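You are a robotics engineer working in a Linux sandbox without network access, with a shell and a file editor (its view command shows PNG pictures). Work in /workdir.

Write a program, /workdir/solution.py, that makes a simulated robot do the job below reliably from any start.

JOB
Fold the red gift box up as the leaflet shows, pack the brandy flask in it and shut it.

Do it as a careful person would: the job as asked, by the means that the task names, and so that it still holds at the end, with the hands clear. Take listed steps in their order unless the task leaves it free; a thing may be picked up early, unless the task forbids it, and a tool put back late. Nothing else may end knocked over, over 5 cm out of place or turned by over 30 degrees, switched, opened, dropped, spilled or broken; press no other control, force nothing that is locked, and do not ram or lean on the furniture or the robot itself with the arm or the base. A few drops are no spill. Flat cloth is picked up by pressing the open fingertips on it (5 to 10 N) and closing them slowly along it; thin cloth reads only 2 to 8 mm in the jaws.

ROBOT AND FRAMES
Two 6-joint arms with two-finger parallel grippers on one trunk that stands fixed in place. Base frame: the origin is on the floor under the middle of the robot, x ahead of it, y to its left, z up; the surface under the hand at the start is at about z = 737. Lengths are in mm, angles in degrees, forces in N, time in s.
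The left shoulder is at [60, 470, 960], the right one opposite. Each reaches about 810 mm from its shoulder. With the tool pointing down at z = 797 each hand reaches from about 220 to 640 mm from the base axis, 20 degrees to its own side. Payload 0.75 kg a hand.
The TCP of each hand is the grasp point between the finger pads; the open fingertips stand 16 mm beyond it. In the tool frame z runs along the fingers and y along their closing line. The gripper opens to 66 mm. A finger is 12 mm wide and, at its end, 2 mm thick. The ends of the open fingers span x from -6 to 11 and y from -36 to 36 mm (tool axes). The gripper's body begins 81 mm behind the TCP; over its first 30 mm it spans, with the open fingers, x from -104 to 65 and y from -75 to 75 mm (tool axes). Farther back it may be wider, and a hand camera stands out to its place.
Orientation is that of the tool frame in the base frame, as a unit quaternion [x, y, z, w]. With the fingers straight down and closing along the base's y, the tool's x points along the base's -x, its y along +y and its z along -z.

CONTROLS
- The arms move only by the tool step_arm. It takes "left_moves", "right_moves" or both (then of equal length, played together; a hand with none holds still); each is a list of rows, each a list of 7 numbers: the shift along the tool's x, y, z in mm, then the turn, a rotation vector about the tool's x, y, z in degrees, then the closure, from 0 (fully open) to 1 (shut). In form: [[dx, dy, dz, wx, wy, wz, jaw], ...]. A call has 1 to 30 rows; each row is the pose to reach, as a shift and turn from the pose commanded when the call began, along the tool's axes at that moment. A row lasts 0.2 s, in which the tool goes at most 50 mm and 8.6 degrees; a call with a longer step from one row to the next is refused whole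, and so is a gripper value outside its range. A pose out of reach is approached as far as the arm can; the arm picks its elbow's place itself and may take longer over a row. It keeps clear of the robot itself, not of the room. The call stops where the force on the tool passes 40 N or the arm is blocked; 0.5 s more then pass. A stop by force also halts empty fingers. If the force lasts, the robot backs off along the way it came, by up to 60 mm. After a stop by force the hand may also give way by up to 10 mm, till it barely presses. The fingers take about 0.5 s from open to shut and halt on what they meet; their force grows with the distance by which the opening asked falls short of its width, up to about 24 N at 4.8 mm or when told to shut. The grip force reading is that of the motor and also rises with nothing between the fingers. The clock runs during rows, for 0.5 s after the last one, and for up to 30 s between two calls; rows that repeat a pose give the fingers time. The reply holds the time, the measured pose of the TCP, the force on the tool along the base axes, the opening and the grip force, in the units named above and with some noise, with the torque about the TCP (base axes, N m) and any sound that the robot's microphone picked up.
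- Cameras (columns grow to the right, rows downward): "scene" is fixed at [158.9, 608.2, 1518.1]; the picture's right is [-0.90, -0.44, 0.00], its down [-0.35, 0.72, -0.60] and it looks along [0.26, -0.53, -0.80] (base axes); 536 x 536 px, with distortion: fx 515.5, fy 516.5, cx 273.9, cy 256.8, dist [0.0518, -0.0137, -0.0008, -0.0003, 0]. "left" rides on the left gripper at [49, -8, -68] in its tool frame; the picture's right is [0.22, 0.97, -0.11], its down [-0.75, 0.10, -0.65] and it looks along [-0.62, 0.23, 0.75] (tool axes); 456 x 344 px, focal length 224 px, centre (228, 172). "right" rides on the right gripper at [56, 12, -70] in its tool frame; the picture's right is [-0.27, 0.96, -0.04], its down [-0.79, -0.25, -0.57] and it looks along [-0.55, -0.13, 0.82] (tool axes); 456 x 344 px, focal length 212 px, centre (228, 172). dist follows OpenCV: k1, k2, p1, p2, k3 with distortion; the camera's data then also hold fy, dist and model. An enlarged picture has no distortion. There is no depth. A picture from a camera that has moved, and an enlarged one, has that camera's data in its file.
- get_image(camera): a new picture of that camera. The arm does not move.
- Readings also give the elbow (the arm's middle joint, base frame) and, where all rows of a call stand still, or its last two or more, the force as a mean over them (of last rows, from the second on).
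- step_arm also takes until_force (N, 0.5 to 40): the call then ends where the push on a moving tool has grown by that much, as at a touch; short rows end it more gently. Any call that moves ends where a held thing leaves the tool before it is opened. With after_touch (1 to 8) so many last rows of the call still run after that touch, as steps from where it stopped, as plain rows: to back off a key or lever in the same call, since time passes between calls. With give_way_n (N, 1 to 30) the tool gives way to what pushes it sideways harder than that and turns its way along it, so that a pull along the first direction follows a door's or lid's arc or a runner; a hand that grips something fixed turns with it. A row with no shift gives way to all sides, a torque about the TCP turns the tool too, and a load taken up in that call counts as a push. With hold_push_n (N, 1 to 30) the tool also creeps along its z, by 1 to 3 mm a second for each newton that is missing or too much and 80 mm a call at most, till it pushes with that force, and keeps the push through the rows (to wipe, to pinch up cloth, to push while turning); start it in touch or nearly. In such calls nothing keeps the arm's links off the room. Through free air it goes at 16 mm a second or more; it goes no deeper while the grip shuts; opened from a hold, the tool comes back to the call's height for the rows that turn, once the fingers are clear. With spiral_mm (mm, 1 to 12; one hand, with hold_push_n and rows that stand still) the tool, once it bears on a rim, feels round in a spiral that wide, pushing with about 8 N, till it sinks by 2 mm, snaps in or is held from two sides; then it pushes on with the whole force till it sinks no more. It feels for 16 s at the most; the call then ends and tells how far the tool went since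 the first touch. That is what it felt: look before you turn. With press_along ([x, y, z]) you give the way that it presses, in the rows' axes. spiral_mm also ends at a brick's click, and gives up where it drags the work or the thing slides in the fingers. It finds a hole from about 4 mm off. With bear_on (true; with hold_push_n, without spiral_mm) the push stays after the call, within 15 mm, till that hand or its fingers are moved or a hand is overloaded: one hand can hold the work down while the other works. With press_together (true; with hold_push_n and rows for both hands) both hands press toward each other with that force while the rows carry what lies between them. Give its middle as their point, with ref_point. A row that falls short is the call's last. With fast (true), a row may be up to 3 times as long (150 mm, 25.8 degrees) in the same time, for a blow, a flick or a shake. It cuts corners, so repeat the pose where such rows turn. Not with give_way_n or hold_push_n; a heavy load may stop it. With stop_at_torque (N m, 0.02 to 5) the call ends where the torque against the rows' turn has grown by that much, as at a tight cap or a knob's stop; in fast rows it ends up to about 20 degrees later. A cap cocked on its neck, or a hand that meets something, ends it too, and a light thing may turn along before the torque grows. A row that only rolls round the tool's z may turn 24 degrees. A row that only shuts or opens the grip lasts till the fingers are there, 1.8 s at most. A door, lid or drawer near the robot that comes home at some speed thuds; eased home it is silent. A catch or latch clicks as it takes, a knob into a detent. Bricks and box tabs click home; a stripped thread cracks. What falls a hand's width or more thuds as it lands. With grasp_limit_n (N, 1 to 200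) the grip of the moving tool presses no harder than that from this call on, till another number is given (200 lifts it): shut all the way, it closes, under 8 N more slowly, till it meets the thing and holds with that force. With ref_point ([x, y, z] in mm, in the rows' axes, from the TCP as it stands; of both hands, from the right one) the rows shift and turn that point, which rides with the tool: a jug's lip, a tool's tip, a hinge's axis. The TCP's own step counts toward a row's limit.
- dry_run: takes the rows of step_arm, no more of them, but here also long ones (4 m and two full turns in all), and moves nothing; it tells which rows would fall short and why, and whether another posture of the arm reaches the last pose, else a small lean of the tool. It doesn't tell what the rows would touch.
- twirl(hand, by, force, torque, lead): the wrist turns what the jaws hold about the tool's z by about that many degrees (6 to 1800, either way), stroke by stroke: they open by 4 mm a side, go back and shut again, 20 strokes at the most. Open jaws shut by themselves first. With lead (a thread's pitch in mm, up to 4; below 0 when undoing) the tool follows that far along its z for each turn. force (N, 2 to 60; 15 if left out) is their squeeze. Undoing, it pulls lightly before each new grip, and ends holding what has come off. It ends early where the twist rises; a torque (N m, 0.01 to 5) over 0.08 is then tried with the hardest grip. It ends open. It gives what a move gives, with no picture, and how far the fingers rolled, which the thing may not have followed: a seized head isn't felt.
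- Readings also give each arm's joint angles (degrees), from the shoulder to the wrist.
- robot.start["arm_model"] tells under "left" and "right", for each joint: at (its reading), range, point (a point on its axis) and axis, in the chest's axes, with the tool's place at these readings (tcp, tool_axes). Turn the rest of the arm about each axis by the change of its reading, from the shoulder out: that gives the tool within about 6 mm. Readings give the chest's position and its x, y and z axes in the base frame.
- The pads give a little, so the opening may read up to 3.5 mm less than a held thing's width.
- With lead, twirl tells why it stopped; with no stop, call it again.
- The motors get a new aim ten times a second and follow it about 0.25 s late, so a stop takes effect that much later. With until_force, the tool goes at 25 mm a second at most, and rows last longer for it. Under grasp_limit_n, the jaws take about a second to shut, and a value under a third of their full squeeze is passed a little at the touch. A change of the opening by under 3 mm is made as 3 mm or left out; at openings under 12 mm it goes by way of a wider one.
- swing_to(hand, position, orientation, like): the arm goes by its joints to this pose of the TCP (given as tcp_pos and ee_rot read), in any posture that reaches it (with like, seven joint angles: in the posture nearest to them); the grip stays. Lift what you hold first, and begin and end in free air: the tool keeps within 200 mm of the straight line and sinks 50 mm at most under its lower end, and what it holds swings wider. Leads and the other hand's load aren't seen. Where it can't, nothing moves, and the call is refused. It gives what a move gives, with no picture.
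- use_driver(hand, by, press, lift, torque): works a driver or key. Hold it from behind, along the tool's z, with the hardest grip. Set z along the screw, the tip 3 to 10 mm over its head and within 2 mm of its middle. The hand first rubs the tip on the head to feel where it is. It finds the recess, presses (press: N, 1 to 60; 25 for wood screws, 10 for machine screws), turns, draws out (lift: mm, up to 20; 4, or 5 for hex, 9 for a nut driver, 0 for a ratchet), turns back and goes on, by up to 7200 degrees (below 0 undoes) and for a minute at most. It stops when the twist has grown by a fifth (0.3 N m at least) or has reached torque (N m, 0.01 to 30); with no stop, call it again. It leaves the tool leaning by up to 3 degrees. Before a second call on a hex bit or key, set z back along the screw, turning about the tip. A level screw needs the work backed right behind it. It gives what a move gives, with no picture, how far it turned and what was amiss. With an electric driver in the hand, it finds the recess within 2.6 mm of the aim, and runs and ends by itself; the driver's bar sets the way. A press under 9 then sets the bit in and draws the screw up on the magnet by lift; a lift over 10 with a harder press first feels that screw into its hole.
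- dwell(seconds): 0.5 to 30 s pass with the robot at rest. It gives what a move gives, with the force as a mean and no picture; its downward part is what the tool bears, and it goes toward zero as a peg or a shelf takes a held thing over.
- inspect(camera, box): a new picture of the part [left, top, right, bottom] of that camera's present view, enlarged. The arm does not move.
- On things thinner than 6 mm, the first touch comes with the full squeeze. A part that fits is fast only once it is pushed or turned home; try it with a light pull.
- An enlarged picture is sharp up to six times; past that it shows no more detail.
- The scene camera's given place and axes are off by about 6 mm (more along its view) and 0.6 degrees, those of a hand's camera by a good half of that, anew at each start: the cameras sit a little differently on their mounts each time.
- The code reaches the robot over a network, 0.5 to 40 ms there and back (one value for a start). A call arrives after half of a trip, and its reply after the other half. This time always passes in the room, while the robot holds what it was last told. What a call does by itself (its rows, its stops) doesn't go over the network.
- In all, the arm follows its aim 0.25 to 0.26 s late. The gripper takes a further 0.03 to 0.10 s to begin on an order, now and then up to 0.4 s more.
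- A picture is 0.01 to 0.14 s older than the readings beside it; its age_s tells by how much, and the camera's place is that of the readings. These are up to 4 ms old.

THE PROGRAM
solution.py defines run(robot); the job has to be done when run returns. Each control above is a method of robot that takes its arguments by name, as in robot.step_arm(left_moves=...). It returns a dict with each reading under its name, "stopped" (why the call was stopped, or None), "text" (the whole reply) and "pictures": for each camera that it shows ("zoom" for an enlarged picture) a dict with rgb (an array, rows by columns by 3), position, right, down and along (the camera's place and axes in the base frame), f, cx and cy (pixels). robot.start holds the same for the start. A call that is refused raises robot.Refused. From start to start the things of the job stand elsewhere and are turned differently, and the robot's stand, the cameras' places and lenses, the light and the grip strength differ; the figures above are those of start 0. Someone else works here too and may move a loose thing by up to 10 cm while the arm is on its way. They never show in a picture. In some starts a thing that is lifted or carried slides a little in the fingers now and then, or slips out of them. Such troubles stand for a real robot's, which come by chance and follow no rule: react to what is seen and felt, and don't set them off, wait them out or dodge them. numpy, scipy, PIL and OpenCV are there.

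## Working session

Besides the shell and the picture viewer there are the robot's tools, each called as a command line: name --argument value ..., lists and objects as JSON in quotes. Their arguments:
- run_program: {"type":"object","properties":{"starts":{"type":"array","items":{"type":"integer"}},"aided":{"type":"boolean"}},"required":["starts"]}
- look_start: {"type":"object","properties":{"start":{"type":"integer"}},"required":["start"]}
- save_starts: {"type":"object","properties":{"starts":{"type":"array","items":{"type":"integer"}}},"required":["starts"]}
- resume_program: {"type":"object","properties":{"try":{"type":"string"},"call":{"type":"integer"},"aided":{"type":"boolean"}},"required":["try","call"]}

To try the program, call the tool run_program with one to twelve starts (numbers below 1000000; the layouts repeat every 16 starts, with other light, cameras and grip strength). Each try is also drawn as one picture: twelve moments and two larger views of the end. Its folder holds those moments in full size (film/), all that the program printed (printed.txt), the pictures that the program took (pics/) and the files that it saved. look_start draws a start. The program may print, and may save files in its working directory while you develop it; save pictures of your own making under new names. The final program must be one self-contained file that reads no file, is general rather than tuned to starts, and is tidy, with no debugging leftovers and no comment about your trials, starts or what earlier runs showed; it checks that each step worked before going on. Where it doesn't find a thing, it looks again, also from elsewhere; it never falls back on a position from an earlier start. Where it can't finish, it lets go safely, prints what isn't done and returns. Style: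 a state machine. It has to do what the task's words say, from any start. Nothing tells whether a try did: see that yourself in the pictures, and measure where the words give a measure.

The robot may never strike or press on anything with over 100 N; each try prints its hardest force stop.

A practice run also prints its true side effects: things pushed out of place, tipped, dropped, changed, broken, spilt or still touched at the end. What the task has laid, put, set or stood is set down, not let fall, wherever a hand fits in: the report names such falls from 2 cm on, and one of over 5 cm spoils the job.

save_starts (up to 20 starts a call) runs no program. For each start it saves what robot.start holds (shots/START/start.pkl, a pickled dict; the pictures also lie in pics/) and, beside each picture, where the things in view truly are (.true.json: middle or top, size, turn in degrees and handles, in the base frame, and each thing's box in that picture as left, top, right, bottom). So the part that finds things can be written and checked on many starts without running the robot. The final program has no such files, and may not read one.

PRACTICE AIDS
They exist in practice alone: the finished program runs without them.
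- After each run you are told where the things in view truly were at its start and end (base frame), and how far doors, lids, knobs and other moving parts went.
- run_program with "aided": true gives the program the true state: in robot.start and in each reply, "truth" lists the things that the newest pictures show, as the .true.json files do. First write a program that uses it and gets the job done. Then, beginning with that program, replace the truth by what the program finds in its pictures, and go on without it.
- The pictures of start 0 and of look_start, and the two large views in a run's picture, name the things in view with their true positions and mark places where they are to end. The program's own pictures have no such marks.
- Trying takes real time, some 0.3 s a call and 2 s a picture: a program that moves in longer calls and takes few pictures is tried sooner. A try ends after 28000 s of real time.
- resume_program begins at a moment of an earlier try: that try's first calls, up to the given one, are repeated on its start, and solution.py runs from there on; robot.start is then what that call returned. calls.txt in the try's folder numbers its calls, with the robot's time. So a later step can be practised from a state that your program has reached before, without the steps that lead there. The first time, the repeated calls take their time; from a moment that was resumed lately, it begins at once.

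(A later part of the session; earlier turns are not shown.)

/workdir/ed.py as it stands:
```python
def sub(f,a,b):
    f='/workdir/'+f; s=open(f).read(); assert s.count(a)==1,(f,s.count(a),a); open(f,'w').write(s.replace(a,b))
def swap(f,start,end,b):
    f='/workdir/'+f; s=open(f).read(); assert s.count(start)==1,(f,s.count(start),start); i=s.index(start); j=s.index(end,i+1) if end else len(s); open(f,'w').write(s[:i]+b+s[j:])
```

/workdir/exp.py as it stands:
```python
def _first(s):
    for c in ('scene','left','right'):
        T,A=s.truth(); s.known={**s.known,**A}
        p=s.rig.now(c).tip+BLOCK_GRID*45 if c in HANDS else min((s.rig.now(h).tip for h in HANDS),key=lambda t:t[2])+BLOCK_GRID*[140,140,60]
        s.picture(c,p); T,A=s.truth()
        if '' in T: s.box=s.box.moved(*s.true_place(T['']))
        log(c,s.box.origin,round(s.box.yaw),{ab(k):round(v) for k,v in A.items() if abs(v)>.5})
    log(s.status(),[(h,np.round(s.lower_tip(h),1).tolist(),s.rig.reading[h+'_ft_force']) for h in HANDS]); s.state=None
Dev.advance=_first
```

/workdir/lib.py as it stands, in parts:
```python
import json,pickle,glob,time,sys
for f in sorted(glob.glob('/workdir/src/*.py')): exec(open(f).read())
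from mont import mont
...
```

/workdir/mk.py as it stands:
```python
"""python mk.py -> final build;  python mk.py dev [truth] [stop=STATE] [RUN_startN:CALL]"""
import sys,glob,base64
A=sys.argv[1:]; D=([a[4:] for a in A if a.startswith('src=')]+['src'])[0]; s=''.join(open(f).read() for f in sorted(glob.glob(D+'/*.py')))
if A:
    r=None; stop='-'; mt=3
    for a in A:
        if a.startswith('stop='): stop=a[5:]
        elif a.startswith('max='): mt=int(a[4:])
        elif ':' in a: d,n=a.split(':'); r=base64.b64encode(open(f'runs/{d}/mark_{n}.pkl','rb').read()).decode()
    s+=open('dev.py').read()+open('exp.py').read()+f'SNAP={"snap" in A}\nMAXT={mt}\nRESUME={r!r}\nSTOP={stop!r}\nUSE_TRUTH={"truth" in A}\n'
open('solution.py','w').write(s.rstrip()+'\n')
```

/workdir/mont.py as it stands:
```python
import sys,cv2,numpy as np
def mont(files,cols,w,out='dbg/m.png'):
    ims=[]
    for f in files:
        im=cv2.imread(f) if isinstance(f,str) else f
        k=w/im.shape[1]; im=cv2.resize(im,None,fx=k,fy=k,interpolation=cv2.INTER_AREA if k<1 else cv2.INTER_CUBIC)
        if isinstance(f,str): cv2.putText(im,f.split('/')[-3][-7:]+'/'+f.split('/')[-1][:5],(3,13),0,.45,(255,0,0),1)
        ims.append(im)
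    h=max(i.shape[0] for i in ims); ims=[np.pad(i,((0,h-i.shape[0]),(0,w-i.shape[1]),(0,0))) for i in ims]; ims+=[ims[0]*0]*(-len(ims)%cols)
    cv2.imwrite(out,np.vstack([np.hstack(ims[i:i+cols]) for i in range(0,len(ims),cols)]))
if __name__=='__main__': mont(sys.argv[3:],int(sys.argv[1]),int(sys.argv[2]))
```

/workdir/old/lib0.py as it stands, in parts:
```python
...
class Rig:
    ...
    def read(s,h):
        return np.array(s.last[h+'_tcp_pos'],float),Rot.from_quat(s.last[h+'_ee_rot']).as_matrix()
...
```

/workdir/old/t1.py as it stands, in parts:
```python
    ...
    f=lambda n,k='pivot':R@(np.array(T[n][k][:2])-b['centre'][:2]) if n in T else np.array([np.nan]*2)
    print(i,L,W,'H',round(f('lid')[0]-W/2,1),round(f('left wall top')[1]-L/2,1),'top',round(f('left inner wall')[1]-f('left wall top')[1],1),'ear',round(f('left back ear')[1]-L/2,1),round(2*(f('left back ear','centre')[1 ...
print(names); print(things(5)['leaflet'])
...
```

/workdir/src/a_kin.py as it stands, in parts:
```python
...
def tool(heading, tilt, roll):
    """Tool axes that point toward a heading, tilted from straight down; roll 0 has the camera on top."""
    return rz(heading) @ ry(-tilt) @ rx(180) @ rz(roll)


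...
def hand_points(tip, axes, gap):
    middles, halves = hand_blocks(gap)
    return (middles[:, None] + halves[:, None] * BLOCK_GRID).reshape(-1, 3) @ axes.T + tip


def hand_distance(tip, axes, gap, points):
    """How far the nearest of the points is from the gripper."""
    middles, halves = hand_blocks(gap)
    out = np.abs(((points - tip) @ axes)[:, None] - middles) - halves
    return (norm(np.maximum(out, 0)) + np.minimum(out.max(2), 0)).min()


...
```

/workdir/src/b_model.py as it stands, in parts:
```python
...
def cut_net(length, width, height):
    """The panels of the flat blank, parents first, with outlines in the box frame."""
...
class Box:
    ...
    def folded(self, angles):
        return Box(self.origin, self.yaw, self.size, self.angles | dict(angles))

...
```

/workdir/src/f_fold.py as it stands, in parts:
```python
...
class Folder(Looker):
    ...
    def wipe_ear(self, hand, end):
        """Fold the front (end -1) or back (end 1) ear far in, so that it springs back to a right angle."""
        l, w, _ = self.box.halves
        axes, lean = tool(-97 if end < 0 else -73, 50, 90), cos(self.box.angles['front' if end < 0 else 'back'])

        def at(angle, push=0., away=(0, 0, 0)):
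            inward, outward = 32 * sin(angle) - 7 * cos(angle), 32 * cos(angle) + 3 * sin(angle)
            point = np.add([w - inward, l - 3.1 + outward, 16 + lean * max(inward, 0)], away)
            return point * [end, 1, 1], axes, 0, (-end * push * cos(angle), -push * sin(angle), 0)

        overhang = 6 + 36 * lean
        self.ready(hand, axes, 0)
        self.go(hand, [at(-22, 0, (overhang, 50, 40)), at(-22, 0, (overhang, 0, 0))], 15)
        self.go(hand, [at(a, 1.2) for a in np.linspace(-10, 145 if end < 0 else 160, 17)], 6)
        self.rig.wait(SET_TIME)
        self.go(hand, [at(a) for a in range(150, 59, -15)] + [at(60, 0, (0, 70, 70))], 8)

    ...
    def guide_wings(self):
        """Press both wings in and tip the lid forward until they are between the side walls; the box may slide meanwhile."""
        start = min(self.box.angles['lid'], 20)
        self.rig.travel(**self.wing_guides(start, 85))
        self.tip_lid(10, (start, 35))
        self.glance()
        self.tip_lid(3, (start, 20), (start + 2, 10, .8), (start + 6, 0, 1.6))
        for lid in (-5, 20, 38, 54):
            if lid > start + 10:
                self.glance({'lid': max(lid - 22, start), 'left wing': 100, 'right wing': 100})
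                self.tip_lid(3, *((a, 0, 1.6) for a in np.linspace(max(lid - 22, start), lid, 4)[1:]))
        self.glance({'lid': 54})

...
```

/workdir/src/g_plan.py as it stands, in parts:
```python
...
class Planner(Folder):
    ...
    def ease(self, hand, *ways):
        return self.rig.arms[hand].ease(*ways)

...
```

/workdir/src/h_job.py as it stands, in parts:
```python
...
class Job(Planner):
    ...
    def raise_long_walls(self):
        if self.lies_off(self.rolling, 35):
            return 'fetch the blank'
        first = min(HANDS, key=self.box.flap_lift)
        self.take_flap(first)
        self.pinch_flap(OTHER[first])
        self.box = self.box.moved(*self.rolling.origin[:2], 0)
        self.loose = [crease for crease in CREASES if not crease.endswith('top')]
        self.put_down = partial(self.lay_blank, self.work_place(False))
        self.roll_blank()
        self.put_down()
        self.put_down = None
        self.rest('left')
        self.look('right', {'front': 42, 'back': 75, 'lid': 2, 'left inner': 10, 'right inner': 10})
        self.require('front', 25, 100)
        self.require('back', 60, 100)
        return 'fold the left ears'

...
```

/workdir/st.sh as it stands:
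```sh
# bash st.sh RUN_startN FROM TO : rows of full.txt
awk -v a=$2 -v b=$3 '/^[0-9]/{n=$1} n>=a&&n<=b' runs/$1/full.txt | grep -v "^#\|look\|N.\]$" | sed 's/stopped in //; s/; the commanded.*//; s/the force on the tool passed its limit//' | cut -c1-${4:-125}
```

```bash
cd /workdir && cat runs/101_start226/log.txt runs/102_start226/log.txt | cut -c1-400; bash st.sh 089_start226 195 216; python mont.py 3 520 runs/101_start226/pics/*.png runs/102_start226/pics/*.png
```

```text
#302 fold the side walls
scene [354.  15. 744.] 1 {'front': 85, 'rfe': 1, 'ro': 2, 'lfe': 89, 'rt': 2, 'back': 70, 'rbe': -1, 'li': 7, 'ri': 7, 'lid': 8, 'lt': 4, 'rw': 1}
left [354.  15. 744.] 1 {'front': 85, 'rfe': 1, 'ro': 2, 'lfe': 89, 'rt': 2, 'back': 70, 'rbe': -1, 'li': 7, 'ri': 7, 'lid': 8, 'lt': 4, 'rw': 1}
right [354.  15. 744.] 1 {'front': 85, 'rfe': 1, 'ro': 2, 'lfe': 89, 'rt': 2, 'back': 70, 'rbe': -1, 'li': 7, 'ri': 7, 'lid': 8, 'lt': 4, 'rw': 1}
back=70 front=85 lid=8 rbe=-1 rfe=1 ri=7 ro=2 rt=2 [0 0 0] t0 l 1,226,130 g0 F5 r -56,32,32 g2 F15 [('left', [0.8, 226.4, 129.6], [2.0, -1.7, 4.1]), ('right', [-57.1, 32.3, 32.1], [-3.4, -5.0, 13.2])]
#305 None
#302 fold the side walls
scene [365.   1. 744.] -8 {'lbe': 59, 'front': 86, 'lt': 4, 'lw': 15, 'rfe': 1, 'lfe': 89, 'li': 7, 'ro': 2, 'back': 90, 'lid': 13, 'rt': 2, 'rw': 1}
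left [365.   1. 744.] -8 {'lbe': 63, 'front': 86, 'lt': 4, 'lw': 17, 'rfe': 1, 'lfe': 89, 'li': 7, 'ro': 2, 'back': 89, 'lid': 14, 'rt': 2, 'rw': 1}
right [365.   1. 744.] -8 {'lbe': 64, 'front': 86, 'lt': 4, 'lw': 18, 'rfe': 1, 'lfe': 89, 'li': 7, 'ro': 2, 'back': 89, 'lid': 14, 'rt': 2, 'rw': 1}
front=86 lbe=64 lw=18 lid=14 rfe=1 ro=2 rt=2 [0 0 0] t0 l 47,103,30 g0 F21 r -56,31,32 g3 F14 [('left', [46.8, 102.6, 30.3], [-5.0, 17.8, 9.9]), ('right', [-57.3, 31.7, 31.6], [0.0, -5.0, 13.2])]
#305 None
198 ready+1 [-2 -1 -0] t0 l -2,230,129 g0 F8 r -58,33,30 g2 F5
199 wipe_ear+12 [-2 -1 -0] t0 l -85,115,17 g0 F8 r -58,33,30 g2 F6
200 wipe_ear+13 lfe=153 [-2 -1 -0] t0 l -36,59,18 g0 F6 r -58,33,30 g2 F6
201 wipe_ear+14 [-2 -1 -0] t0 l -36,59,18 g0 F6 r -58,33,30 g2 F5
202 wipe_ear+15 lfe=90 [-2 -1 -0] t0 l -32,174,88 g0 F9 r -58,33,30 g2 F5
207 bear_on_front_wall+3 [-2 3 -0] t0 r -57,29,30 g2 F15
208 ready+1 [-2 3 -0] t0 l -1,231,129 g0 F5 r -57,29,30 g2 F14
209 wipe_ear+12 lbe=-1 [-2 3 -0] t0 l 91,113,17 g0 F10 r -58,29,30 g2 F14
210 wipe_ear+13 lbe=152 [-2 3 -0] t0 l 38,57,23 g0 F10 r -58,29,30 g2 F14
211 wipe_ear+14 [-2 3 -0] t0 l 38,57,23 g0 F11 r -58,29,30 g2 F14
212 wipe_ear+15 lbe=90 [-2 3 -0] t0 l 31,174,95 g0 F10 r -58,29,30 g2 F14
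```

View /workdir/dbg/m.png

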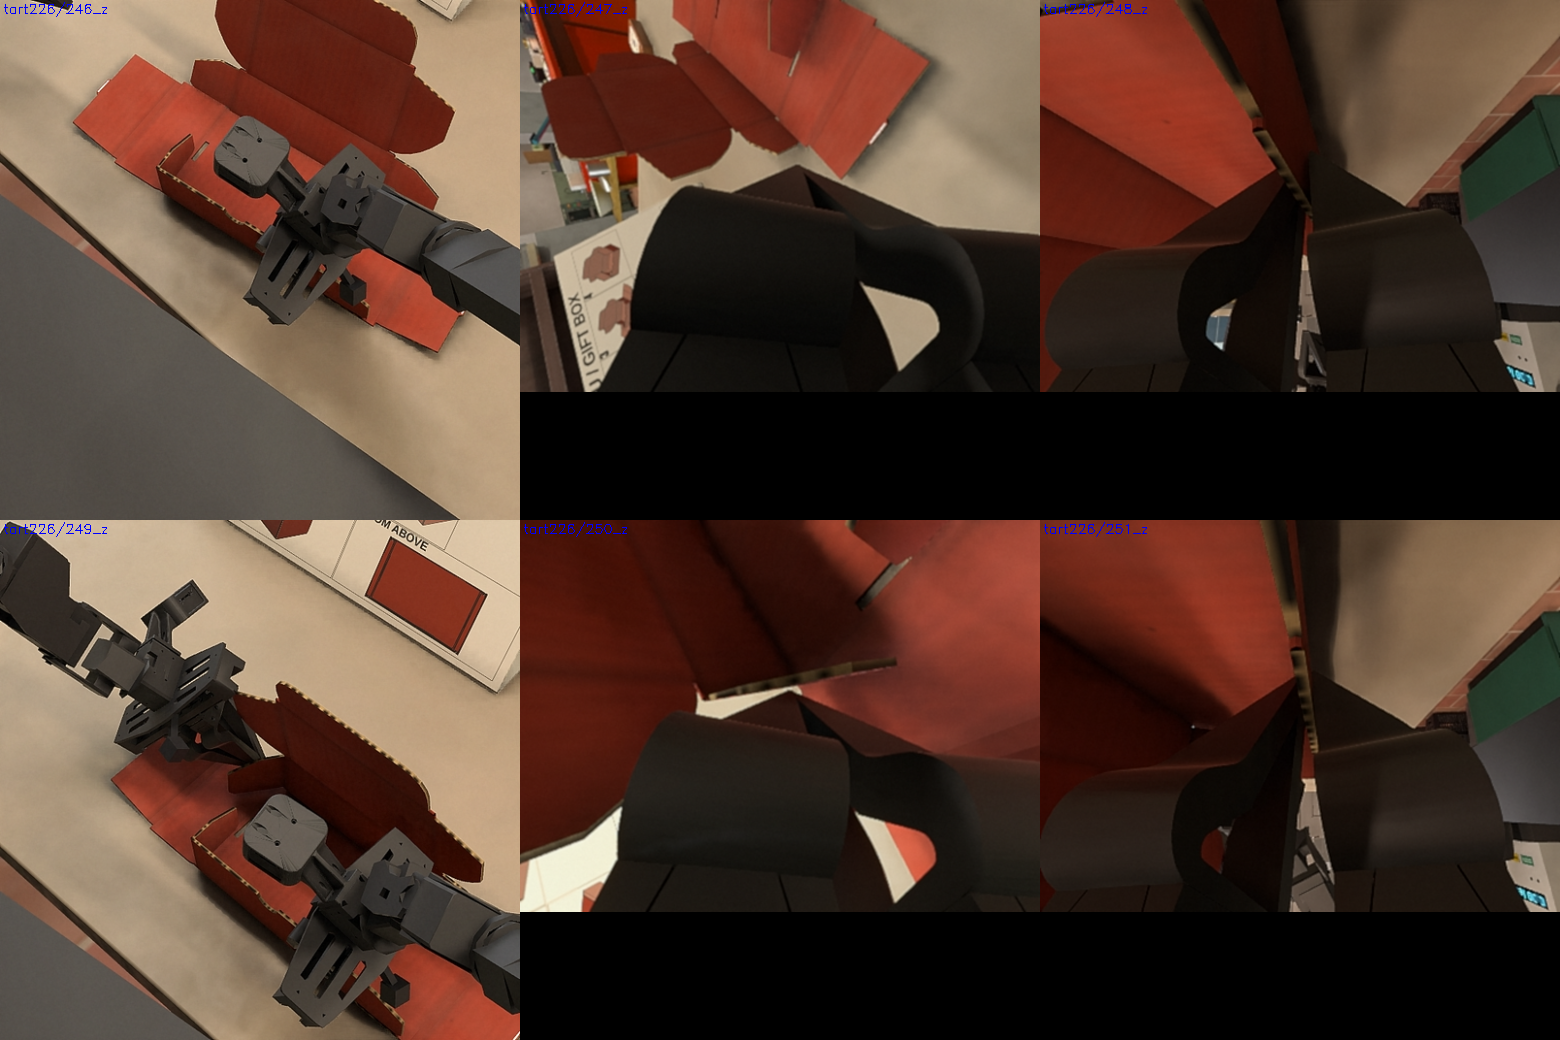

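```bash
cd /workdir
sed -n '/^def tool/,$p' src/a_kin.py; grep -n -i "BLOCK\|HAND_" src/a_kin.py | head -20
```

```text
def tool(heading, tilt, roll):
    """Tool axes that point toward a heading, tilted from straight down; roll 0 has the camera on top."""
    return rz(heading) @ ry(-tilt) @ rx(180) @ rz(roll)


# ---------------------------------------------------------------- the arms

UPPER_ARM = np.array([59.55, 0., 300.])
FOREARM = 300.
WRIST_TO_TCP = 199.8
TCP_TO_TIP = np.array([2., 0., 16.])
JOINT_MIN = np.array([-175., -104, 2, -175, 3, -176])
JOINT_MAX = np.array([175., 70, 178, 175, 126, 176])
SERVO_STIFFNESS = np.array([43, 265, 227, 78, 37, 10.4])      # N m / rad
SERVO_FRICTION = np.array([.31, .57, .35, .10, .14, .26])     # degrees of lag
LINK_MOMENTS = np.array([5.02, 2.49, .15])                    # N m with the link level
OPEN = 66.


def shoulder(hand):
    return np.array([60., 470. * SIDE[hand], 960.])


def chain(hand, q):
    """The TCP's place and axes, and a point on and the direction of each joint's axis."""
    waist = rz(q[0])
    upper = waist @ ry(q[1])
    fore = upper @ ry(q[2] - 90)
    rolled = fore @ rx(q[3])
    bent = rolled @ ry(q[4])
    root = shoulder(hand)
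    elbow = root + upper @ UPPER_ARM
    wrist = elbow + fore[:, 0] * FOREARM
    points = np.array([root, root, elbow, wrist, wrist, wrist])
    axes = np.array([UP, waist[:, 1], waist[:, 1], fore[:, 0], rolled[:, 1], bent[:, 0]])
    return wrist + bent[:, 0] * WRIST_TO_TCP, bent @ rx(q[5]) @ ry(90), points, axes


def forward(hand, q):
    return chain(hand, q)[:2]


def jacobian(hand, q):
    """How the fingertips move with each joint, in mm per radian."""
    tcp, axes, points, joint_axes = chain(hand, q)
    return np.cross(joint_axes, tcp + axes @ TCP_TO_TIP - points).T


def inverse(hand, tcp, axes):
    """The joint angles for a pose of the TCP, or None if it is too far away."""
    wrist = tcp - axes[:, 2] * WRIST_TO_TCP - shoulder(hand)
    span, upper = norm(wrist), norm(UPPER_ARM)
    if span > upper + FOREARM - 1:
        return None
    heading = atan2(wrist[1], wrist[0])
    slope = atan2(wrist[2], norm(wrist[:2]))
    upper_slope = slope + acos((upper ** 2 + span ** 2 - FOREARM ** 2) / (2 * upper * span))
    fore_slope = slope - acos((FOREARM ** 2 + span ** 2 - upper ** 2) / (2 * FOREARM * span))
    lift = atan2(UPPER_ARM[2], UPPER_ARM[0]) - upper_slope
    m = (rz(heading) @ ry(-fore_slope)).T @ axes @ ry(-90)
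    return np.array([heading, lift, 90 - fore_slope - lift,
                     atan2(m[1, 0], -m[2, 0]), acos(m[0, 0]), atan2(m[0, 1], m[0, 2])])


def sag(hand, q):
    """How far each joint gives under the arm's own weight."""
    _, axes, points, joint_axes = chain(hand, q)
    links = np.array([(points[2] - points[1]) / 300, (points[3] - points[2]) / 300, axes[:, 2]])
    levers = joint_axes @ np.cross(links, -UP).T
    levers[2:, 0] = levers[3:, 1] = 0
    return np.degrees(levers @ LINK_MOMENTS / SERVO_STIFFNESS)


def joint_signs(hand):
    return np.where([1, 0, 0, 1, 0, 1], -SIDE[hand], 1)


def read_joints(hand, reading):
    """The joint angles in a reading, refined by the finer reading of the TCP's place."""
    q = np.delete(np.array(reading[hand + '_joint angles'], float), 2) * joint_signs(hand)
    miss = np.array(reading[hand + '_tcp_pos']) - forward(hand, q)[0]
    q[:3] += np.degrees(np.linalg.lstsq(jacobian(hand, q)[:, :3], miss, rcond=.05)[0])
    return q


def hand_blocks(gap):
    """Middles and half sizes of blocks that enclose the gripper, from the point between the fingertips."""
    blocks = [(-30, 30, -75, 75, 95, 120), (-106, -50, -23, 23, 112, 155), (43, 65, -20, 20, 80, 100),
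              (-50, 60, -15, 15, 100, 150), (-40, 40, -40, 40, 120, 235)]
    for near, far, half in ((0, 10, 7), (10, 22, 10), (22, 40, 14), (40, 58, 19), (58, 95, 28)):
        back = gap / 2 + min(28, 1.5 + .14 * (near + 2 * far))
        blocks += [(-half, half, gap / 2, back, near, far), (-half, half, -back, -gap / 2, near, far)]
    blocks = np.array(blocks, float)
    low, high = blocks[:, ::2], blocks[:, 1::2]
    return (low + high) / 2 * [1, 1, -1], (high - low) / 2


BLOCK_GRID = np.array([(x, y, z) for x in (-1, 0, 1) for y in (-1, -.5, 0, .5, 1) for z in (-1, 0, 1)])


def hand_points(tip, axes, gap):
    middles, halves = hand_blocks(gap)
    return (middles[:, None] + halves[:, None] * BLOCK_GRID).reshape(-1, 3) @ axes.T + tip


def hand_distance(tip, axes, gap, points):
    """How far the nearest of the points is from the gripper."""
    middles, halves = hand_blocks(gap)
    out = np.abs(((points - tip) @ axes)[:, None] - middles) - halves
    return (norm(np.maximum(out, 0)) + np.minimum(out.max(2), 0)).min()


def beam_distance(points):
    """How far the nearest of the points is from the cross beam of the robot's own frame."""
    return np.hypot(np.maximum(points[:, 0] - 178, 0), np.maximum(np.abs(points[:, 2] - 814.5) - 24.5, 0)).min()


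164:def hand_blocks(gap):
165:    """Middles and half sizes of blocks that enclose the gripper, from the point between the fingertips."""
166:    blocks = [(-30, 30, -75, 75, 95, 120), (-106, -50, -23, 23, 112, 155), (43, 65, -20, 20, 80, 100),
170:        blocks += [(-half, half, gap / 2, back, near, far), (-half, half, -back, -gap / 2, near, far)]
171:    blocks = np.array(blocks, float)
172:    low, high = blocks[:, ::2], blocks[:, 1::2]
176:BLOCK_GRID = np.array([(x, y, z) for x in (-1, 0, 1) for y in (-1, -.5, 0, .5, 1) for z in (-1, 0, 1)])
179:def hand_points(tip, axes, gap):
180:    middles, halves = hand_blocks(gap)
181:    return (middles[:, None] + halves[:, None] * BLOCK_GRID).reshape(-1, 3) @ axes.T + tip
184:def hand_distance(tip, axes, gap, points):
186:    middles, halves = hand_blocks(gap)
```

```bash
cd /workdir && python - <<'E'
import cv2,numpy as np
a=cv2.imread('runs/102_start226/pics/249_zoom.png'); print(a.shape)
s=a.shape[0]/520
c=a[int(0*s):int(330*s),int(20*s):int(400*s)]
c=cv2.resize(c,None,fx=1100/c.shape[1],fy=1100/c.shape[1],interpolation=cv2.INTER_CUBIC)
cv2.imwrite('dbg/m.png',(255*(c/255)**.6).astype('uint8'))
E
```

```text
(536, 536, 3)
```

View /workdir/dbg/m.png

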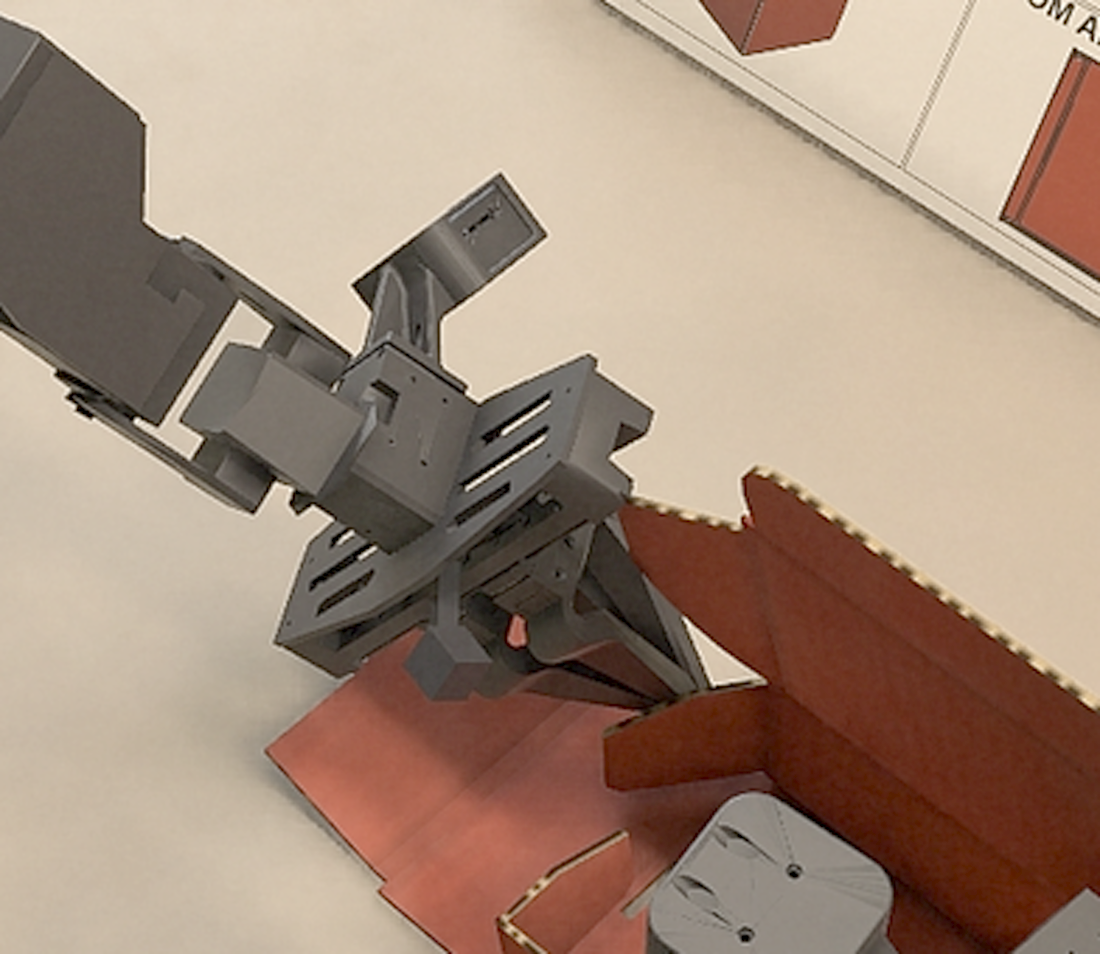

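```bash
cd /workdir && sed -n '/def work_place/,/^$/p' src/g_plan.py && cat > t39.py <<'E'
import glob,sys
exec(''.join(open(f).read() for f in sorted(glob.glob('src/*.py'))))
np.set_printoptions(precision=0,suppress=True,linewidth=200)
names=list(cut_net(*USUAL_SIZE))
def pts(b,ns):
    r=b.rim(); return r.points[np.isin(r.panels,[names.index(n) for n in ns])]
def at(b,angle,lean=cos(72),dz=5):
    l,w,_=b.halves
    inward, outward = 32 * sin(angle) - 7 * cos(angle), 32 * cos(angle) + 3 * sin(angle)
    return np.array([w - inward, l - 3.1 + outward, 16 + lean * max(inward, 0)])
A=(30,45,60,75,90,105,120,140,160)
for size in ((178,110,54),(190,96,46)):
  print(size)
  for H,T,R in eval(sys.argv[1]):
    ax=tool(H,T,R); b0=Box([0,0,0],0,size,{'front':86,'left front ear':89,'left top':4,'left inner':8})
    crit=[];other=[];ear=[]
    for a in A:
        p=at(b0,a)
        for back in range(60,116):
            b=b0.folded({'back':back,'lid':7.5,'left back ear':a})
            if hand_distance(p,ax,0,pts(b,['left wing','lid','tuck']))<0: break
        crit.append(back)
        b=b0.folded({'back':72,'lid':7.5,'left back ear':a-5})
        other.append(hand_distance(p,ax,0,pts(b,['front','left front ear'])))
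        ear.append(hand_distance(p,ax,0,pts(b,['left back ear','back'])))
    zmin=hand_points(at(b0,0),ax,0).reshape(-1,len(BLOCK_GRID),3)[:5,:,2].min()
    B=Box([352,10,740],0,size)
    e=[Arm(h).ease(*[B.way(h,at(b0,a),ax,0) for a in (-22,)+A],B.way(h,at(b0,-22)+[20,50,40],ax,0),B.way(h,(0,230,130),ax,0)) for h in HANDS]
    print((H,T,R),'crit',crit,'front',round(min(other)),'ear',np.array(ear),'z',round(zmin),'ease',np.array(e))
E
python t39.py "[(-73,50,90),(-65,50,90),(-73,50,70),(-73,50,110),(-73,55,70),(-73,55,110),(-73,55,60),(-73,55,120)]"
```

```text
    def work_place(self, flat):
        """Where the blank is best rolled, or the box best worked on: midway between the arms, as far as there is room."""
        l, w, h = self.box.halves
        front = np.array([[-h - 20, 60, 0], [-h - 20, -60, 0]] if flat else [[-w, l, 0], [-w, -l, 0]])

(178, 110, 54)
(-73, 50, 90) crit [115, 115, 115, 115, 113, 91, 91, 89, 86] front 11 ear [-3. -2. -2. -2. -0.  4.  5.  9. 10.] z 20 ease [21. 19.]
(-65, 50, 90) crit [115, 115, 115, 115, 113, 94, 92, 90, 88] front 6 ear [-3. -2. -2. -2. -1.  3.  5.  9. 10.] z 20 ease [18. 16.]
(-73, 50, 70) crit [115, 115, 115, 114, 111, 89, 82, 82, 78] front 7 ear [-3. -3. -2. -2.  0.  4.  6.  9.  9.] z 15 ease [21. 19.]
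(-73, 50, 110) crit [115, 115, 115, 115, 107, 100, 99, 97, 93] front 12 ear [-3. -2. -2. -4. -0.  4.  5. 10. 11.] z 15 ease [21. 19.]
(-73, 55, 70) crit [115, 115, 115, 115, 115, 112, 89, 81, 79] front 7 ear [-2. -2. -1. -1.  1.  5.  6.  9.  8.] z 4 ease [27. 26.]
(-73, 55, 110) crit [115, 115, 115, 115, 115, 103, 101, 99, 95] front 11 ear [-3. -3. -3. -3.  0.  4.  5. 10. 11.] z 4 ease [27. 25.]
(-73, 55, 60) crit [115, 115, 115, 114, 113, 111, 90, 82, 75] front 5 ear [-2. -2. -1. -0.  1.  4.  6.  9.  9.] z 5 ease [27. 26.]
(-73, 55, 120) crit [115, 115, 115, 115, 112, 106, 105, 101, 96] front 10 ear [-3. -2. -4. -2.  1.  4.  6. 10. 11.] z 5 ease [27. 25.]
(190, 96, 46)
(-73, 50, 90) crit [115, 115, 115, 115, 112, 103, 97, 92, 86] front 5 ear [-3. -4. -3. -2. -2.  1.  3.  6.  9.] z 20 ease [22. 20.]
(-65, 50, 90) crit [115, 115, 115, 115, 112, 106, 100, 99, 89] front 2 ear [-3. -4. -3. -2. -2.  0.  3.  6.  9.] z 20 ease [19. 17.]
(-73, 50, 70) crit [115, 115, 115, 115, 111, 107, 100, 92, 77] front 4 ear [-4. -4. -4. -2. -2. -0.  2.  6.  9.] z 15 ease [22. 20.]
(-73, 50, 110) crit [115, 115, 115, 115, 102, 101, 101, 97, 92] front 7 ear [-2. -4. -4. -2. -0.  1.  3.  6.  8.] z 15 ease [21. 19.]
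(-73, 55, 70) crit [115, 115, 115, 115, 115, 111, 106, 98, 83] front 3 ear [-4. -3. -3. -1. -1.  0.  2.  6.  8.] z 4 ease [28. 26.]
(-73, 55, 110) crit [115, 115, 115, 115, 113, 103, 102, 100, 94] front 6 ear [-3. -4. -2. -1. -0.  1.  3.  6.  9.] z 4 ease [28. 26.]
(-73, 55, 60) crit [115, 115, 115, 115, 114, 111, 107, 101, 83] front 2 ear [-4. -4. -3. -1. -2. -1.  1.  5.  8.] z 5 ease [28. 27.]
(-73, 55, 120) crit [115, 115, 115, 115, 111, 105, 104, 101, 95] front 6 ear [-2. -4. -3. -1. -1.  1.  3.  6.  8.] z 5 ease [28. 26.]
```

```bash
cd /workdir && python t39.py "[(-73,51,105),(-73,51,108),(-73,52,110),(-73,50,115),(-70,51,110)]"; cat fk.sh
```

```text
(178, 110, 54)
(-73, 51, 105) crit [115, 115, 115, 115, 113, 98, 97, 95, 93] front 12 ear [-3. -2. -2. -3. -0.  4.  5. 10. 11.] z 13 ease [22. 20.]
(-73, 51, 108) crit [115, 115, 115, 115, 111, 100, 99, 97, 93] front 12 ear [-3. -2. -2. -4. -0.  4.  5. 10. 11.] z 13 ease [22. 20.]
(-73, 52, 110) crit [115, 115, 115, 115, 113, 101, 100, 98, 94] front 12 ear [-3. -2. -2. -3. -0.  4.  5. 10. 11.] z 11 ease [23. 21.]
(-73, 50, 115) crit [115, 115, 115, 115, 103, 102, 101, 99, 87] front 12 ear [-3. -2. -2. -3. -0.  4.  5. 10. 11.] z 15 ease [21. 19.]
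(-70, 51, 110) crit [115, 115, 115, 115, 109, 101, 100, 98, 95] front 11 ear [-3. -2. -2. -4. -1.  4.  5. 10. 11.] z 13 ease [21. 19.]
(190, 96, 46)
(-73, 51, 105) crit [115, 115, 115, 115, 107, 100, 100, 96, 92] front 7 ear [-2. -4. -3. -1. -0.  1.  3.  6.  9.] z 13 ease [23. 21.]
(-73, 51, 108) crit [115, 115, 115, 115, 107, 101, 101, 97, 92] front 7 ear [-2. -4. -3. -1. -0.  1.  3.  6.  8.] z 13 ease [23. 21.]
(-73, 52, 110) crit [115, 115, 115, 115, 108, 102, 101, 99, 93] front 7 ear [-2. -4. -3. -1. -0.  1.  3.  6.  8.] z 11 ease [24. 22.]
(-73, 50, 115) crit [115, 115, 115, 115, 102, 103, 102, 99, 92] front 7 ear [-2. -3. -4. -2. -1.  1.  3.  5.  8.] z 15 ease [21. 19.]
(-70, 51, 110) crit [115, 115, 115, 115, 109, 103, 102, 99, 95] front 6 ear [-2. -4. -3. -2. -0.  1.  3.  6.  9.] z 13 ease [22. 20.]
(python fake.py 0 1 2 3 4 5 6 7 > /tmp/f1.txt 2>&1) & python fake.py 8 9 10 11 12 13 14 15 > /tmp/f2.txt 2>&1; wait; cat /tmp/f1.txt /tmp/f2.txt | cut -d'|' -f1 | tail -n 16; sed -n 2p /tmp/f1.txt | cut -d'|' -f2
```

```bash
cd /workdir && cat > e.py <<'E'
from ed import *
sub('src/f_fold.py',"""        axes, lean = tool(-97 if end < 0 else -73, 50, 90), cos(self.box.angles['front' if end < 0 else 'back'])
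""","""        # the push tips the back wall forward, so there the gripper's rail leans away from the lid's wing
        axes = tool(-97, 50, 90) if end < 0 else tool(-72, 50, 110)
        lean = cos(self.box.angles['front' if end < 0 else 'back'])
""")
E
grep -q "rail leans" src/f_fold.py || python e.py; sed -n '/def wipe_ear/,/def at/p' src/f_fold.py; : > exp.py; python mk.py dev max=4
```

```text
    def wipe_ear(self, hand, end):
        """Fold the front (end -1) or back (end 1) ear far in, so that it springs back to a right angle."""
        l, w, _ = self.box.halves
        # the push tips the back wall forward, so there the gripper's rail leans away from the lid's wing
        axes = tool(-97, 50, 90) if end < 0 else tool(-72, 50, 110)
        lean = cos(self.box.angles['front' if end < 0 else 'back'])

        def at(angle, push=0., away=(0, 0, 0)):
```

run_program --starts '[240,241,242,243,244,245,246,247,248,249,252,258]' --aided true

```text
start 240: the program ran to its end; ended at 1268 s after 556 calls; force stops 0; side effects: none; picture: runs/103_start240/film.png
truly, at the start (base frame, mm): red gift box middle [340.0, 188.0, 739.0], turned -91.0 degrees; brandy flask middle [429.0, -128.0, 750.0], turned 159.0 degrees; red gift box inside top [344.0, 188.0, 740.0], turned -91.0 degrees; red gift box right inner wall middle [337.0, 9.0, 739.0], turned to 0.0 degrees (shut 90.0, open 0.0); red gift box right wall top middle [337.0, 37.0, 739.0], turned to -0.0 degrees (shut 90.0, open 0.0); red gift box right outer wall middle [338.0, 66.0, 739.0], turned to -0.0 degrees (shut 90.0, open 0.0); red gift box right back ear middle [416.0, 71.0, 739.0], turned to 0.0 degrees (shut 90.0, open 0.0); red gift box left back ear middle [420.0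, 302.0, 739.0], turned to 0.0 degrees (shut 90.0, open 0.0); red gift box left inner wall middle [343.0, 366.0, 739.0], turned to 0.0 degrees (shut 90.0, open 0.0); red gift box left wall top middle [343.0, 338.0, 739.0], turned to -0.0 degrees (shut 90.0, open 0.0); red gift box right front ear middle [260.0, 74.0, 739.0], turned to -0.0 degrees (shut 90.0, open 0.0); red gift box left outer wall middle [342.0, 309.0, 739.0], turned to -0.0 degrees (shut 90.0, open 0.0); red gift box left lid wing middle [500.0, 288.0, 739.0], turned to 0.0 degrees (shut 90.0, open 0.0); red gift box right lid wing middle [496.0, 82.0, 739.0], turned to 0.0 degrees (shut 90.0, open 0.0); red gift box left front ear middle [265.0, 304.0, 739.0], turned to -0.0 degrees (shut 90.0, open 0.0); red gift box back wall middle [419.0, 186.0, 739.0], turned to -0.0 degrees (shut 90.0, open 0.0)
truly, at the end (base frame, mm): red gift box middle [343.0, 64.0, 739.0], turned -99.0 degrees; brandy flask middle [343.0, 63.0, 753.0], turned -98.0 degrees; red gift box right wall top middle [329.0, -28.0, 790.0], turned to 93.3 degrees (shut 90.0, open 0.0); red gift box right outer wall middle [328.0, -31.0, 765.0], turned to 89.5 degrees (shut 90.0, open 0.0); red gift box right lid wing middle [330.0, -20.0, 769.0], turned to 88.7 degrees (shut 90.0, open 0.0); red gift box right back ear middle [358.0, -32.0, 762.0], turned to 89.5 degrees (shut 90.0, open 0.0); red gift box right inner wall middle [329.0, -24.0, 765.0], turned to 85.9 degrees (shut 90.0, open 0.0); red gift box right front ear middle [298.0, -23.0, 763.0], turned to 89.4 degrees (shut 90.0, open 0.0); red gift box lid middle [343.0, 64.0, 788.0], turned to 91.2 degrees (shut 90.0, open 0.0); red gift box back wall middle [395.0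, 56.0, 765.0], turned to 91.4 degrees (shut 90.0, open 0.0); red gift box tuck flap middle [292.0, 71.0, 763.0], turned to 88.3 degrees (shut 90.0, open 0.0); red gift box front wall middle [289.0, 72.0, 764.0], turned to 89.0 degrees (shut 90.0, open 0.0); red gift box left wall top middle [357.0, 155.0, 790.0], turned to 94.7 degrees (shut 90.0, open 0.0); red gift box left lid wing middle [355.0, 148.0, 769.0], turned to 88.6 degrees (shut 90.0, open 0.0); red gift box left inner wall middle [356.0, 152.0, 765.0], turned to 84.6 degrees (shut 90.0, open 0.0); red gift box left back ear middle [386.0, 151.0, 762.0], turned to 89.5 degrees (shut 90.0, open 0.0)
truly, parts that move: red gift box right inner wall turns from 90 (shut) to 0 (open) degrees: 0 at the start, 0 to 122.3 on the way, 85.9 at the end; red gift box right wall top turns from 90 (shut) to 0 (open) degrees: -0 at the start, -2.7 to 134 on the way, 93.3 at the end; red gift box right outer wall turns from 90 (shut) to 0 (open) degrees: -0 at the start, -5.5 to 90.5 on the way, 89.5 at the end; red gift box right back ear turns from 90 (shut) to 0 (open) degrees: 0 at the start, -3.9 to 151.2 on the way, 89.5 at the end; red gift box left back ear turns from 90 (shut) to 0 (open) degrees: 0 at the start, -3.9 to 152.7 on the way, 89.5 at the end; red gift box left inner wall turns from 90 (shut) to 0 (open) degrees: 0 at the start, 0 to 95.5 on the way, 84.6 at the end; red gift box left wall top turns from 90 (shut) to 0 (open) degrees: -0 at the start, -2.5 to 128.7 on the way, 94.7 at the end; red gift box right front ear turns from 90 (shut) to 0 (open) degrees: -0 at the start, -0 to 150.4 on the way, 89.4 at the end

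start 241: the program ran to its end; ended at 1282 s after 575 calls; force stops 0; side effects: none; picture: runs/103_start241/film.png
truly, at the start (base frame, mm): red gift box middle [386.0, -28.0, 744.0], turned -104.0 degrees; brandy flask middle [417.0, -240.0, 755.0], turned -163.0 degrees; red gift box inside top [390.0, -29.0, 745.0], turned -104.0 degrees; red gift box left front ear middle [345.0, 97.0, 744.0], turned to -0.0 degrees (shut 90.0, open 0.0); red gift box left outer wall middle [414.0, 85.0, 744.0], turned to -0.0 degrees (shut 90.0, open 0.0); red gift box left wall top middle [420.0, 110.0, 744.0], turned to 0.0 degrees (shut 90.0, open 0.0); red gift box left inner wall middle [426.0, 134.0, 744.0], turned to 0.0 degrees (shut 90.0, open 0.0); red gift box right inner wall middle [346.0, -191.0, 744.0], turned to 0.0 degrees (shut 90.0, open 0.0); red gift box front wall middle [317.0, -11.0, 744.0], turned to 0.0 degrees (shut 90.0, open 0.0); red gift box right wall top middle [352.0, -167.0, 744.0], turned to 0.0 degrees (shut 90.0, open 0.0); red gift box right outer wall middle [358.0, -142.0, 744.0], turned to -0.0 degrees (shut 90.0, open 0.0); red gift box right back ear middle [427.0, -154.0, 744.0], turned to 0.0 degrees (shut 90.0, open 0.0); red gift box left back ear middle [481.0, 63.0, 744.0], turned to 0.0 degrees (shut 90.0, open 0.0); red gift box right front ear middle [291.0, -120.0, 744.0], turned to -0.0 degrees (shut 90.0, open 0.0); red gift box right lid wing middle [500.0, -158.0, 744.0], turned to 0.0 degrees (shut 90.0, open 0.0); red gift box back wall middle [456.0, -46.0, 744.0], turned to -0.0 degrees (shut 90.0, open 0.0)
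truly, at the end (base frame, mm): red gift box middle [334.0, 28.0, 744.0], turned -79.0 degrees; brandy flask middle [336.0, 20.0, 758.0], turned -79.0 degrees; red gift box right wall top middle [351.0, -62.0, 788.0], turned to 94.3 degrees (shut 90.0, open 0.0); red gift box right front ear middle [323.0, -67.0, 765.0], turned to 89.4 degrees (shut 90.0, open 0.0); red gift box right outer wall middle [351.0, -65.0, 766.0], turned to 89.4 degrees (shut 90.0, open 0.0); red gift box right lid wing middle [350.0, -54.0, 771.0], turned to 87.4 degrees (shut 90.0, open 0.0); red gift box right inner wall middle [350.0, -58.0, 766.0], turned to 85.7 degrees (shut 90.0, open 0.0); red gift box right back ear middle [378.0, -57.0, 764.0], turned to 89.4 degrees (shut 90.0, open 0.0); red gift box lid middle [334.0, 28.0, 786.0], turned to 91.2 degrees (shut 90.0, open 0.0); red gift box front wall middle [285.0, 19.0, 766.0], turned to 88.9 degrees (shut 90.0, open 0.0); red gift box tuck flap middle [288.0, 19.0, 765.0], turned to 88.3 degrees (shut 90.0, open 0.0); red gift box back wall middle [382.0, 37.0, 766.0], turned to 91.7 degrees (shut 90.0, open 0.0); red gift box left wall top middle [317.0, 117.0, 788.0], turned to 94.9 degrees (shut 90.0, open 0.0); red gift box left lid wing middle [319.0, 110.0, 771.0], turned to 88.4 degrees (shut 90.0, open 0.0); red gift box left front ear middle [290.0, 112.0, 765.0], turned to 89.4 degrees (shut 90.0, open 0.0); red gift box left inner wall middle [318.0, 113.0, 766.0], turned to 84.2 degrees (shut 90.0, open 0.0)
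truly, parts that move: red gift box left front ear turns from 90 (shut) to 0 (open) degrees: -0 at the start, -0 to 155.6 on the way, 89.4 at the end; red gift box left outer wall turns from 90 (shut) to 0 (open) degrees: -0 at the start, -9 to 90.5 on the way, 89.4 at the end; red gift box left wall top turns from 90 (shut) to 0 (open) degrees: 0 at the start, 0 to 141.6 on the way, 94.9 at the end; red gift box left inner wall turns from 90 (shut) to 0 (open) degrees: 0 at the start, -2.5 to 108.4 on the way, 84.2 at the end; red gift box right inner wall turns from 90 (shut) to 0 (open) degrees: 0 at the start, 0 to 122.2 on the way, 85.7 at the end; red gift box front wall turns from 90 (shut) to 0 (open) degrees: 0 at the start, 0 to 90.9 on the way, 88.9 at the end; red gift box right wall top turns from 90 (shut) to 0 (open) degrees: 0 at the start, -3.3 to 138.3 on the way, 94.3 at the end; red gift box right outer wall turns from 90 (shut) to 0 (open) degrees: -0 at the start, -5.3 to 90.6 on the way, 89.4 at the end

start 242: the program ran to its end; ended at 1147 s after 479 calls; force stops 3, the hardest at 40 N; side effects: none; picture: runs/103_start242/film.png
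truly, at the start (base frame, mm): red gift box middle [344.0, 239.0, 746.0], turned -71.0 degrees; brandy flask middle [519.0, -239.0, 757.0], turned -21.0 degrees; red gift box inside top [348.0, 240.0, 748.0], turned -71.0 degrees; red gift box front wall middle [266.0, 213.0, 746.0], turned to 0.0 degrees (shut 90.0, open 0.0); red gift box back wall middle [423.0, 265.0, 746.0], turned to -0.0 degrees (shut 90.0, open 0.0); red gift box right outer wall middle [381.0, 129.0, 746.0], turned to -0.0 degrees (shut 90.0, open 0.0); red gift box left outer wall middle [307.0, 349.0, 746.0], turned to -0.0 degrees (shut 90.0, open 0.0); red gift box right front ear middle [302.0, 110.0, 746.0], turned to -0.0 degrees (shut 90.0, open 0.0); red gift box left front ear middle [233.0, 317.0, 746.0], turned to -0.0 degrees (shut 90.0, open 0.0); red gift box right back ear middle [456.0, 161.0, 746.0], turned to 0.0 degrees (shut 90.0, open 0.0); red gift box left back ear middle [386.0, 368.0, 746.0], turned to 0.0 degrees (shut 90.0, open 0.0); red gift box right wall top middle [391.0, 100.0, 746.0], turned to -0.0 degrees (shut 90.0, open 0.0); red gift box left wall top middle [298.0, 378.0, 746.0], turned to -0.0 degrees (shut 90.0, open 0.0); red gift box lid middle [499.0, 291.0, 746.0], turned to -0.0 degrees (shut 90.0, open 0.0); red gift box right inner wall middle [400.0, 72.0, 746.0], turned to -0.0 degrees (shut 90.0, open 0.0); red gift box left inner wall middle [288.0, 406.0, 746.0], turned to -0.0 degrees (shut 90.0, open 0.0)
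truly, at the end (base frame, mm): red gift box middle [376.0, -15.0, 746.0], turned -94.0 degrees; brandy flask middle [555.0, -281.0, 757.0], turned -22.0 degrees; red gift box inside top [381.0, -15.0, 748.0], turned -94.0 degrees; red gift box right lid wing middle [422.0, -115.0, 856.0], turned to 1.2 degrees (shut 90.0, open 0.0); red gift box right wall top middle [371.0, -100.0, 801.0], turned to 82.2 degrees (shut 90.0, open 0.0); red gift box tuck flap middle [422.0, -18.0, 931.0], turned to 0.1 degrees (shut 90.0, open 0.0); red gift box right outer wall middle [371.0, -103.0, 774.0], turned to 89.5 degrees (shut 90.0, open 0.0); red gift box right front ear middle [340.0, -98.0, 772.0], turned to 89.5 degrees (shut 90.0, open 0.0); red gift box right inner wall middle [371.0, -96.0, 775.0], turned to 96.9 degrees (shut 90.0, open 0.0); red gift box right back ear middle [403.0, -102.0, 772.0], turned to 89.5 degrees (shut 90.0, open 0.0); red gift box lid middle [429.0, -18.0, 854.0], turned to 5.8 degrees (shut 90.0, open 0.0)
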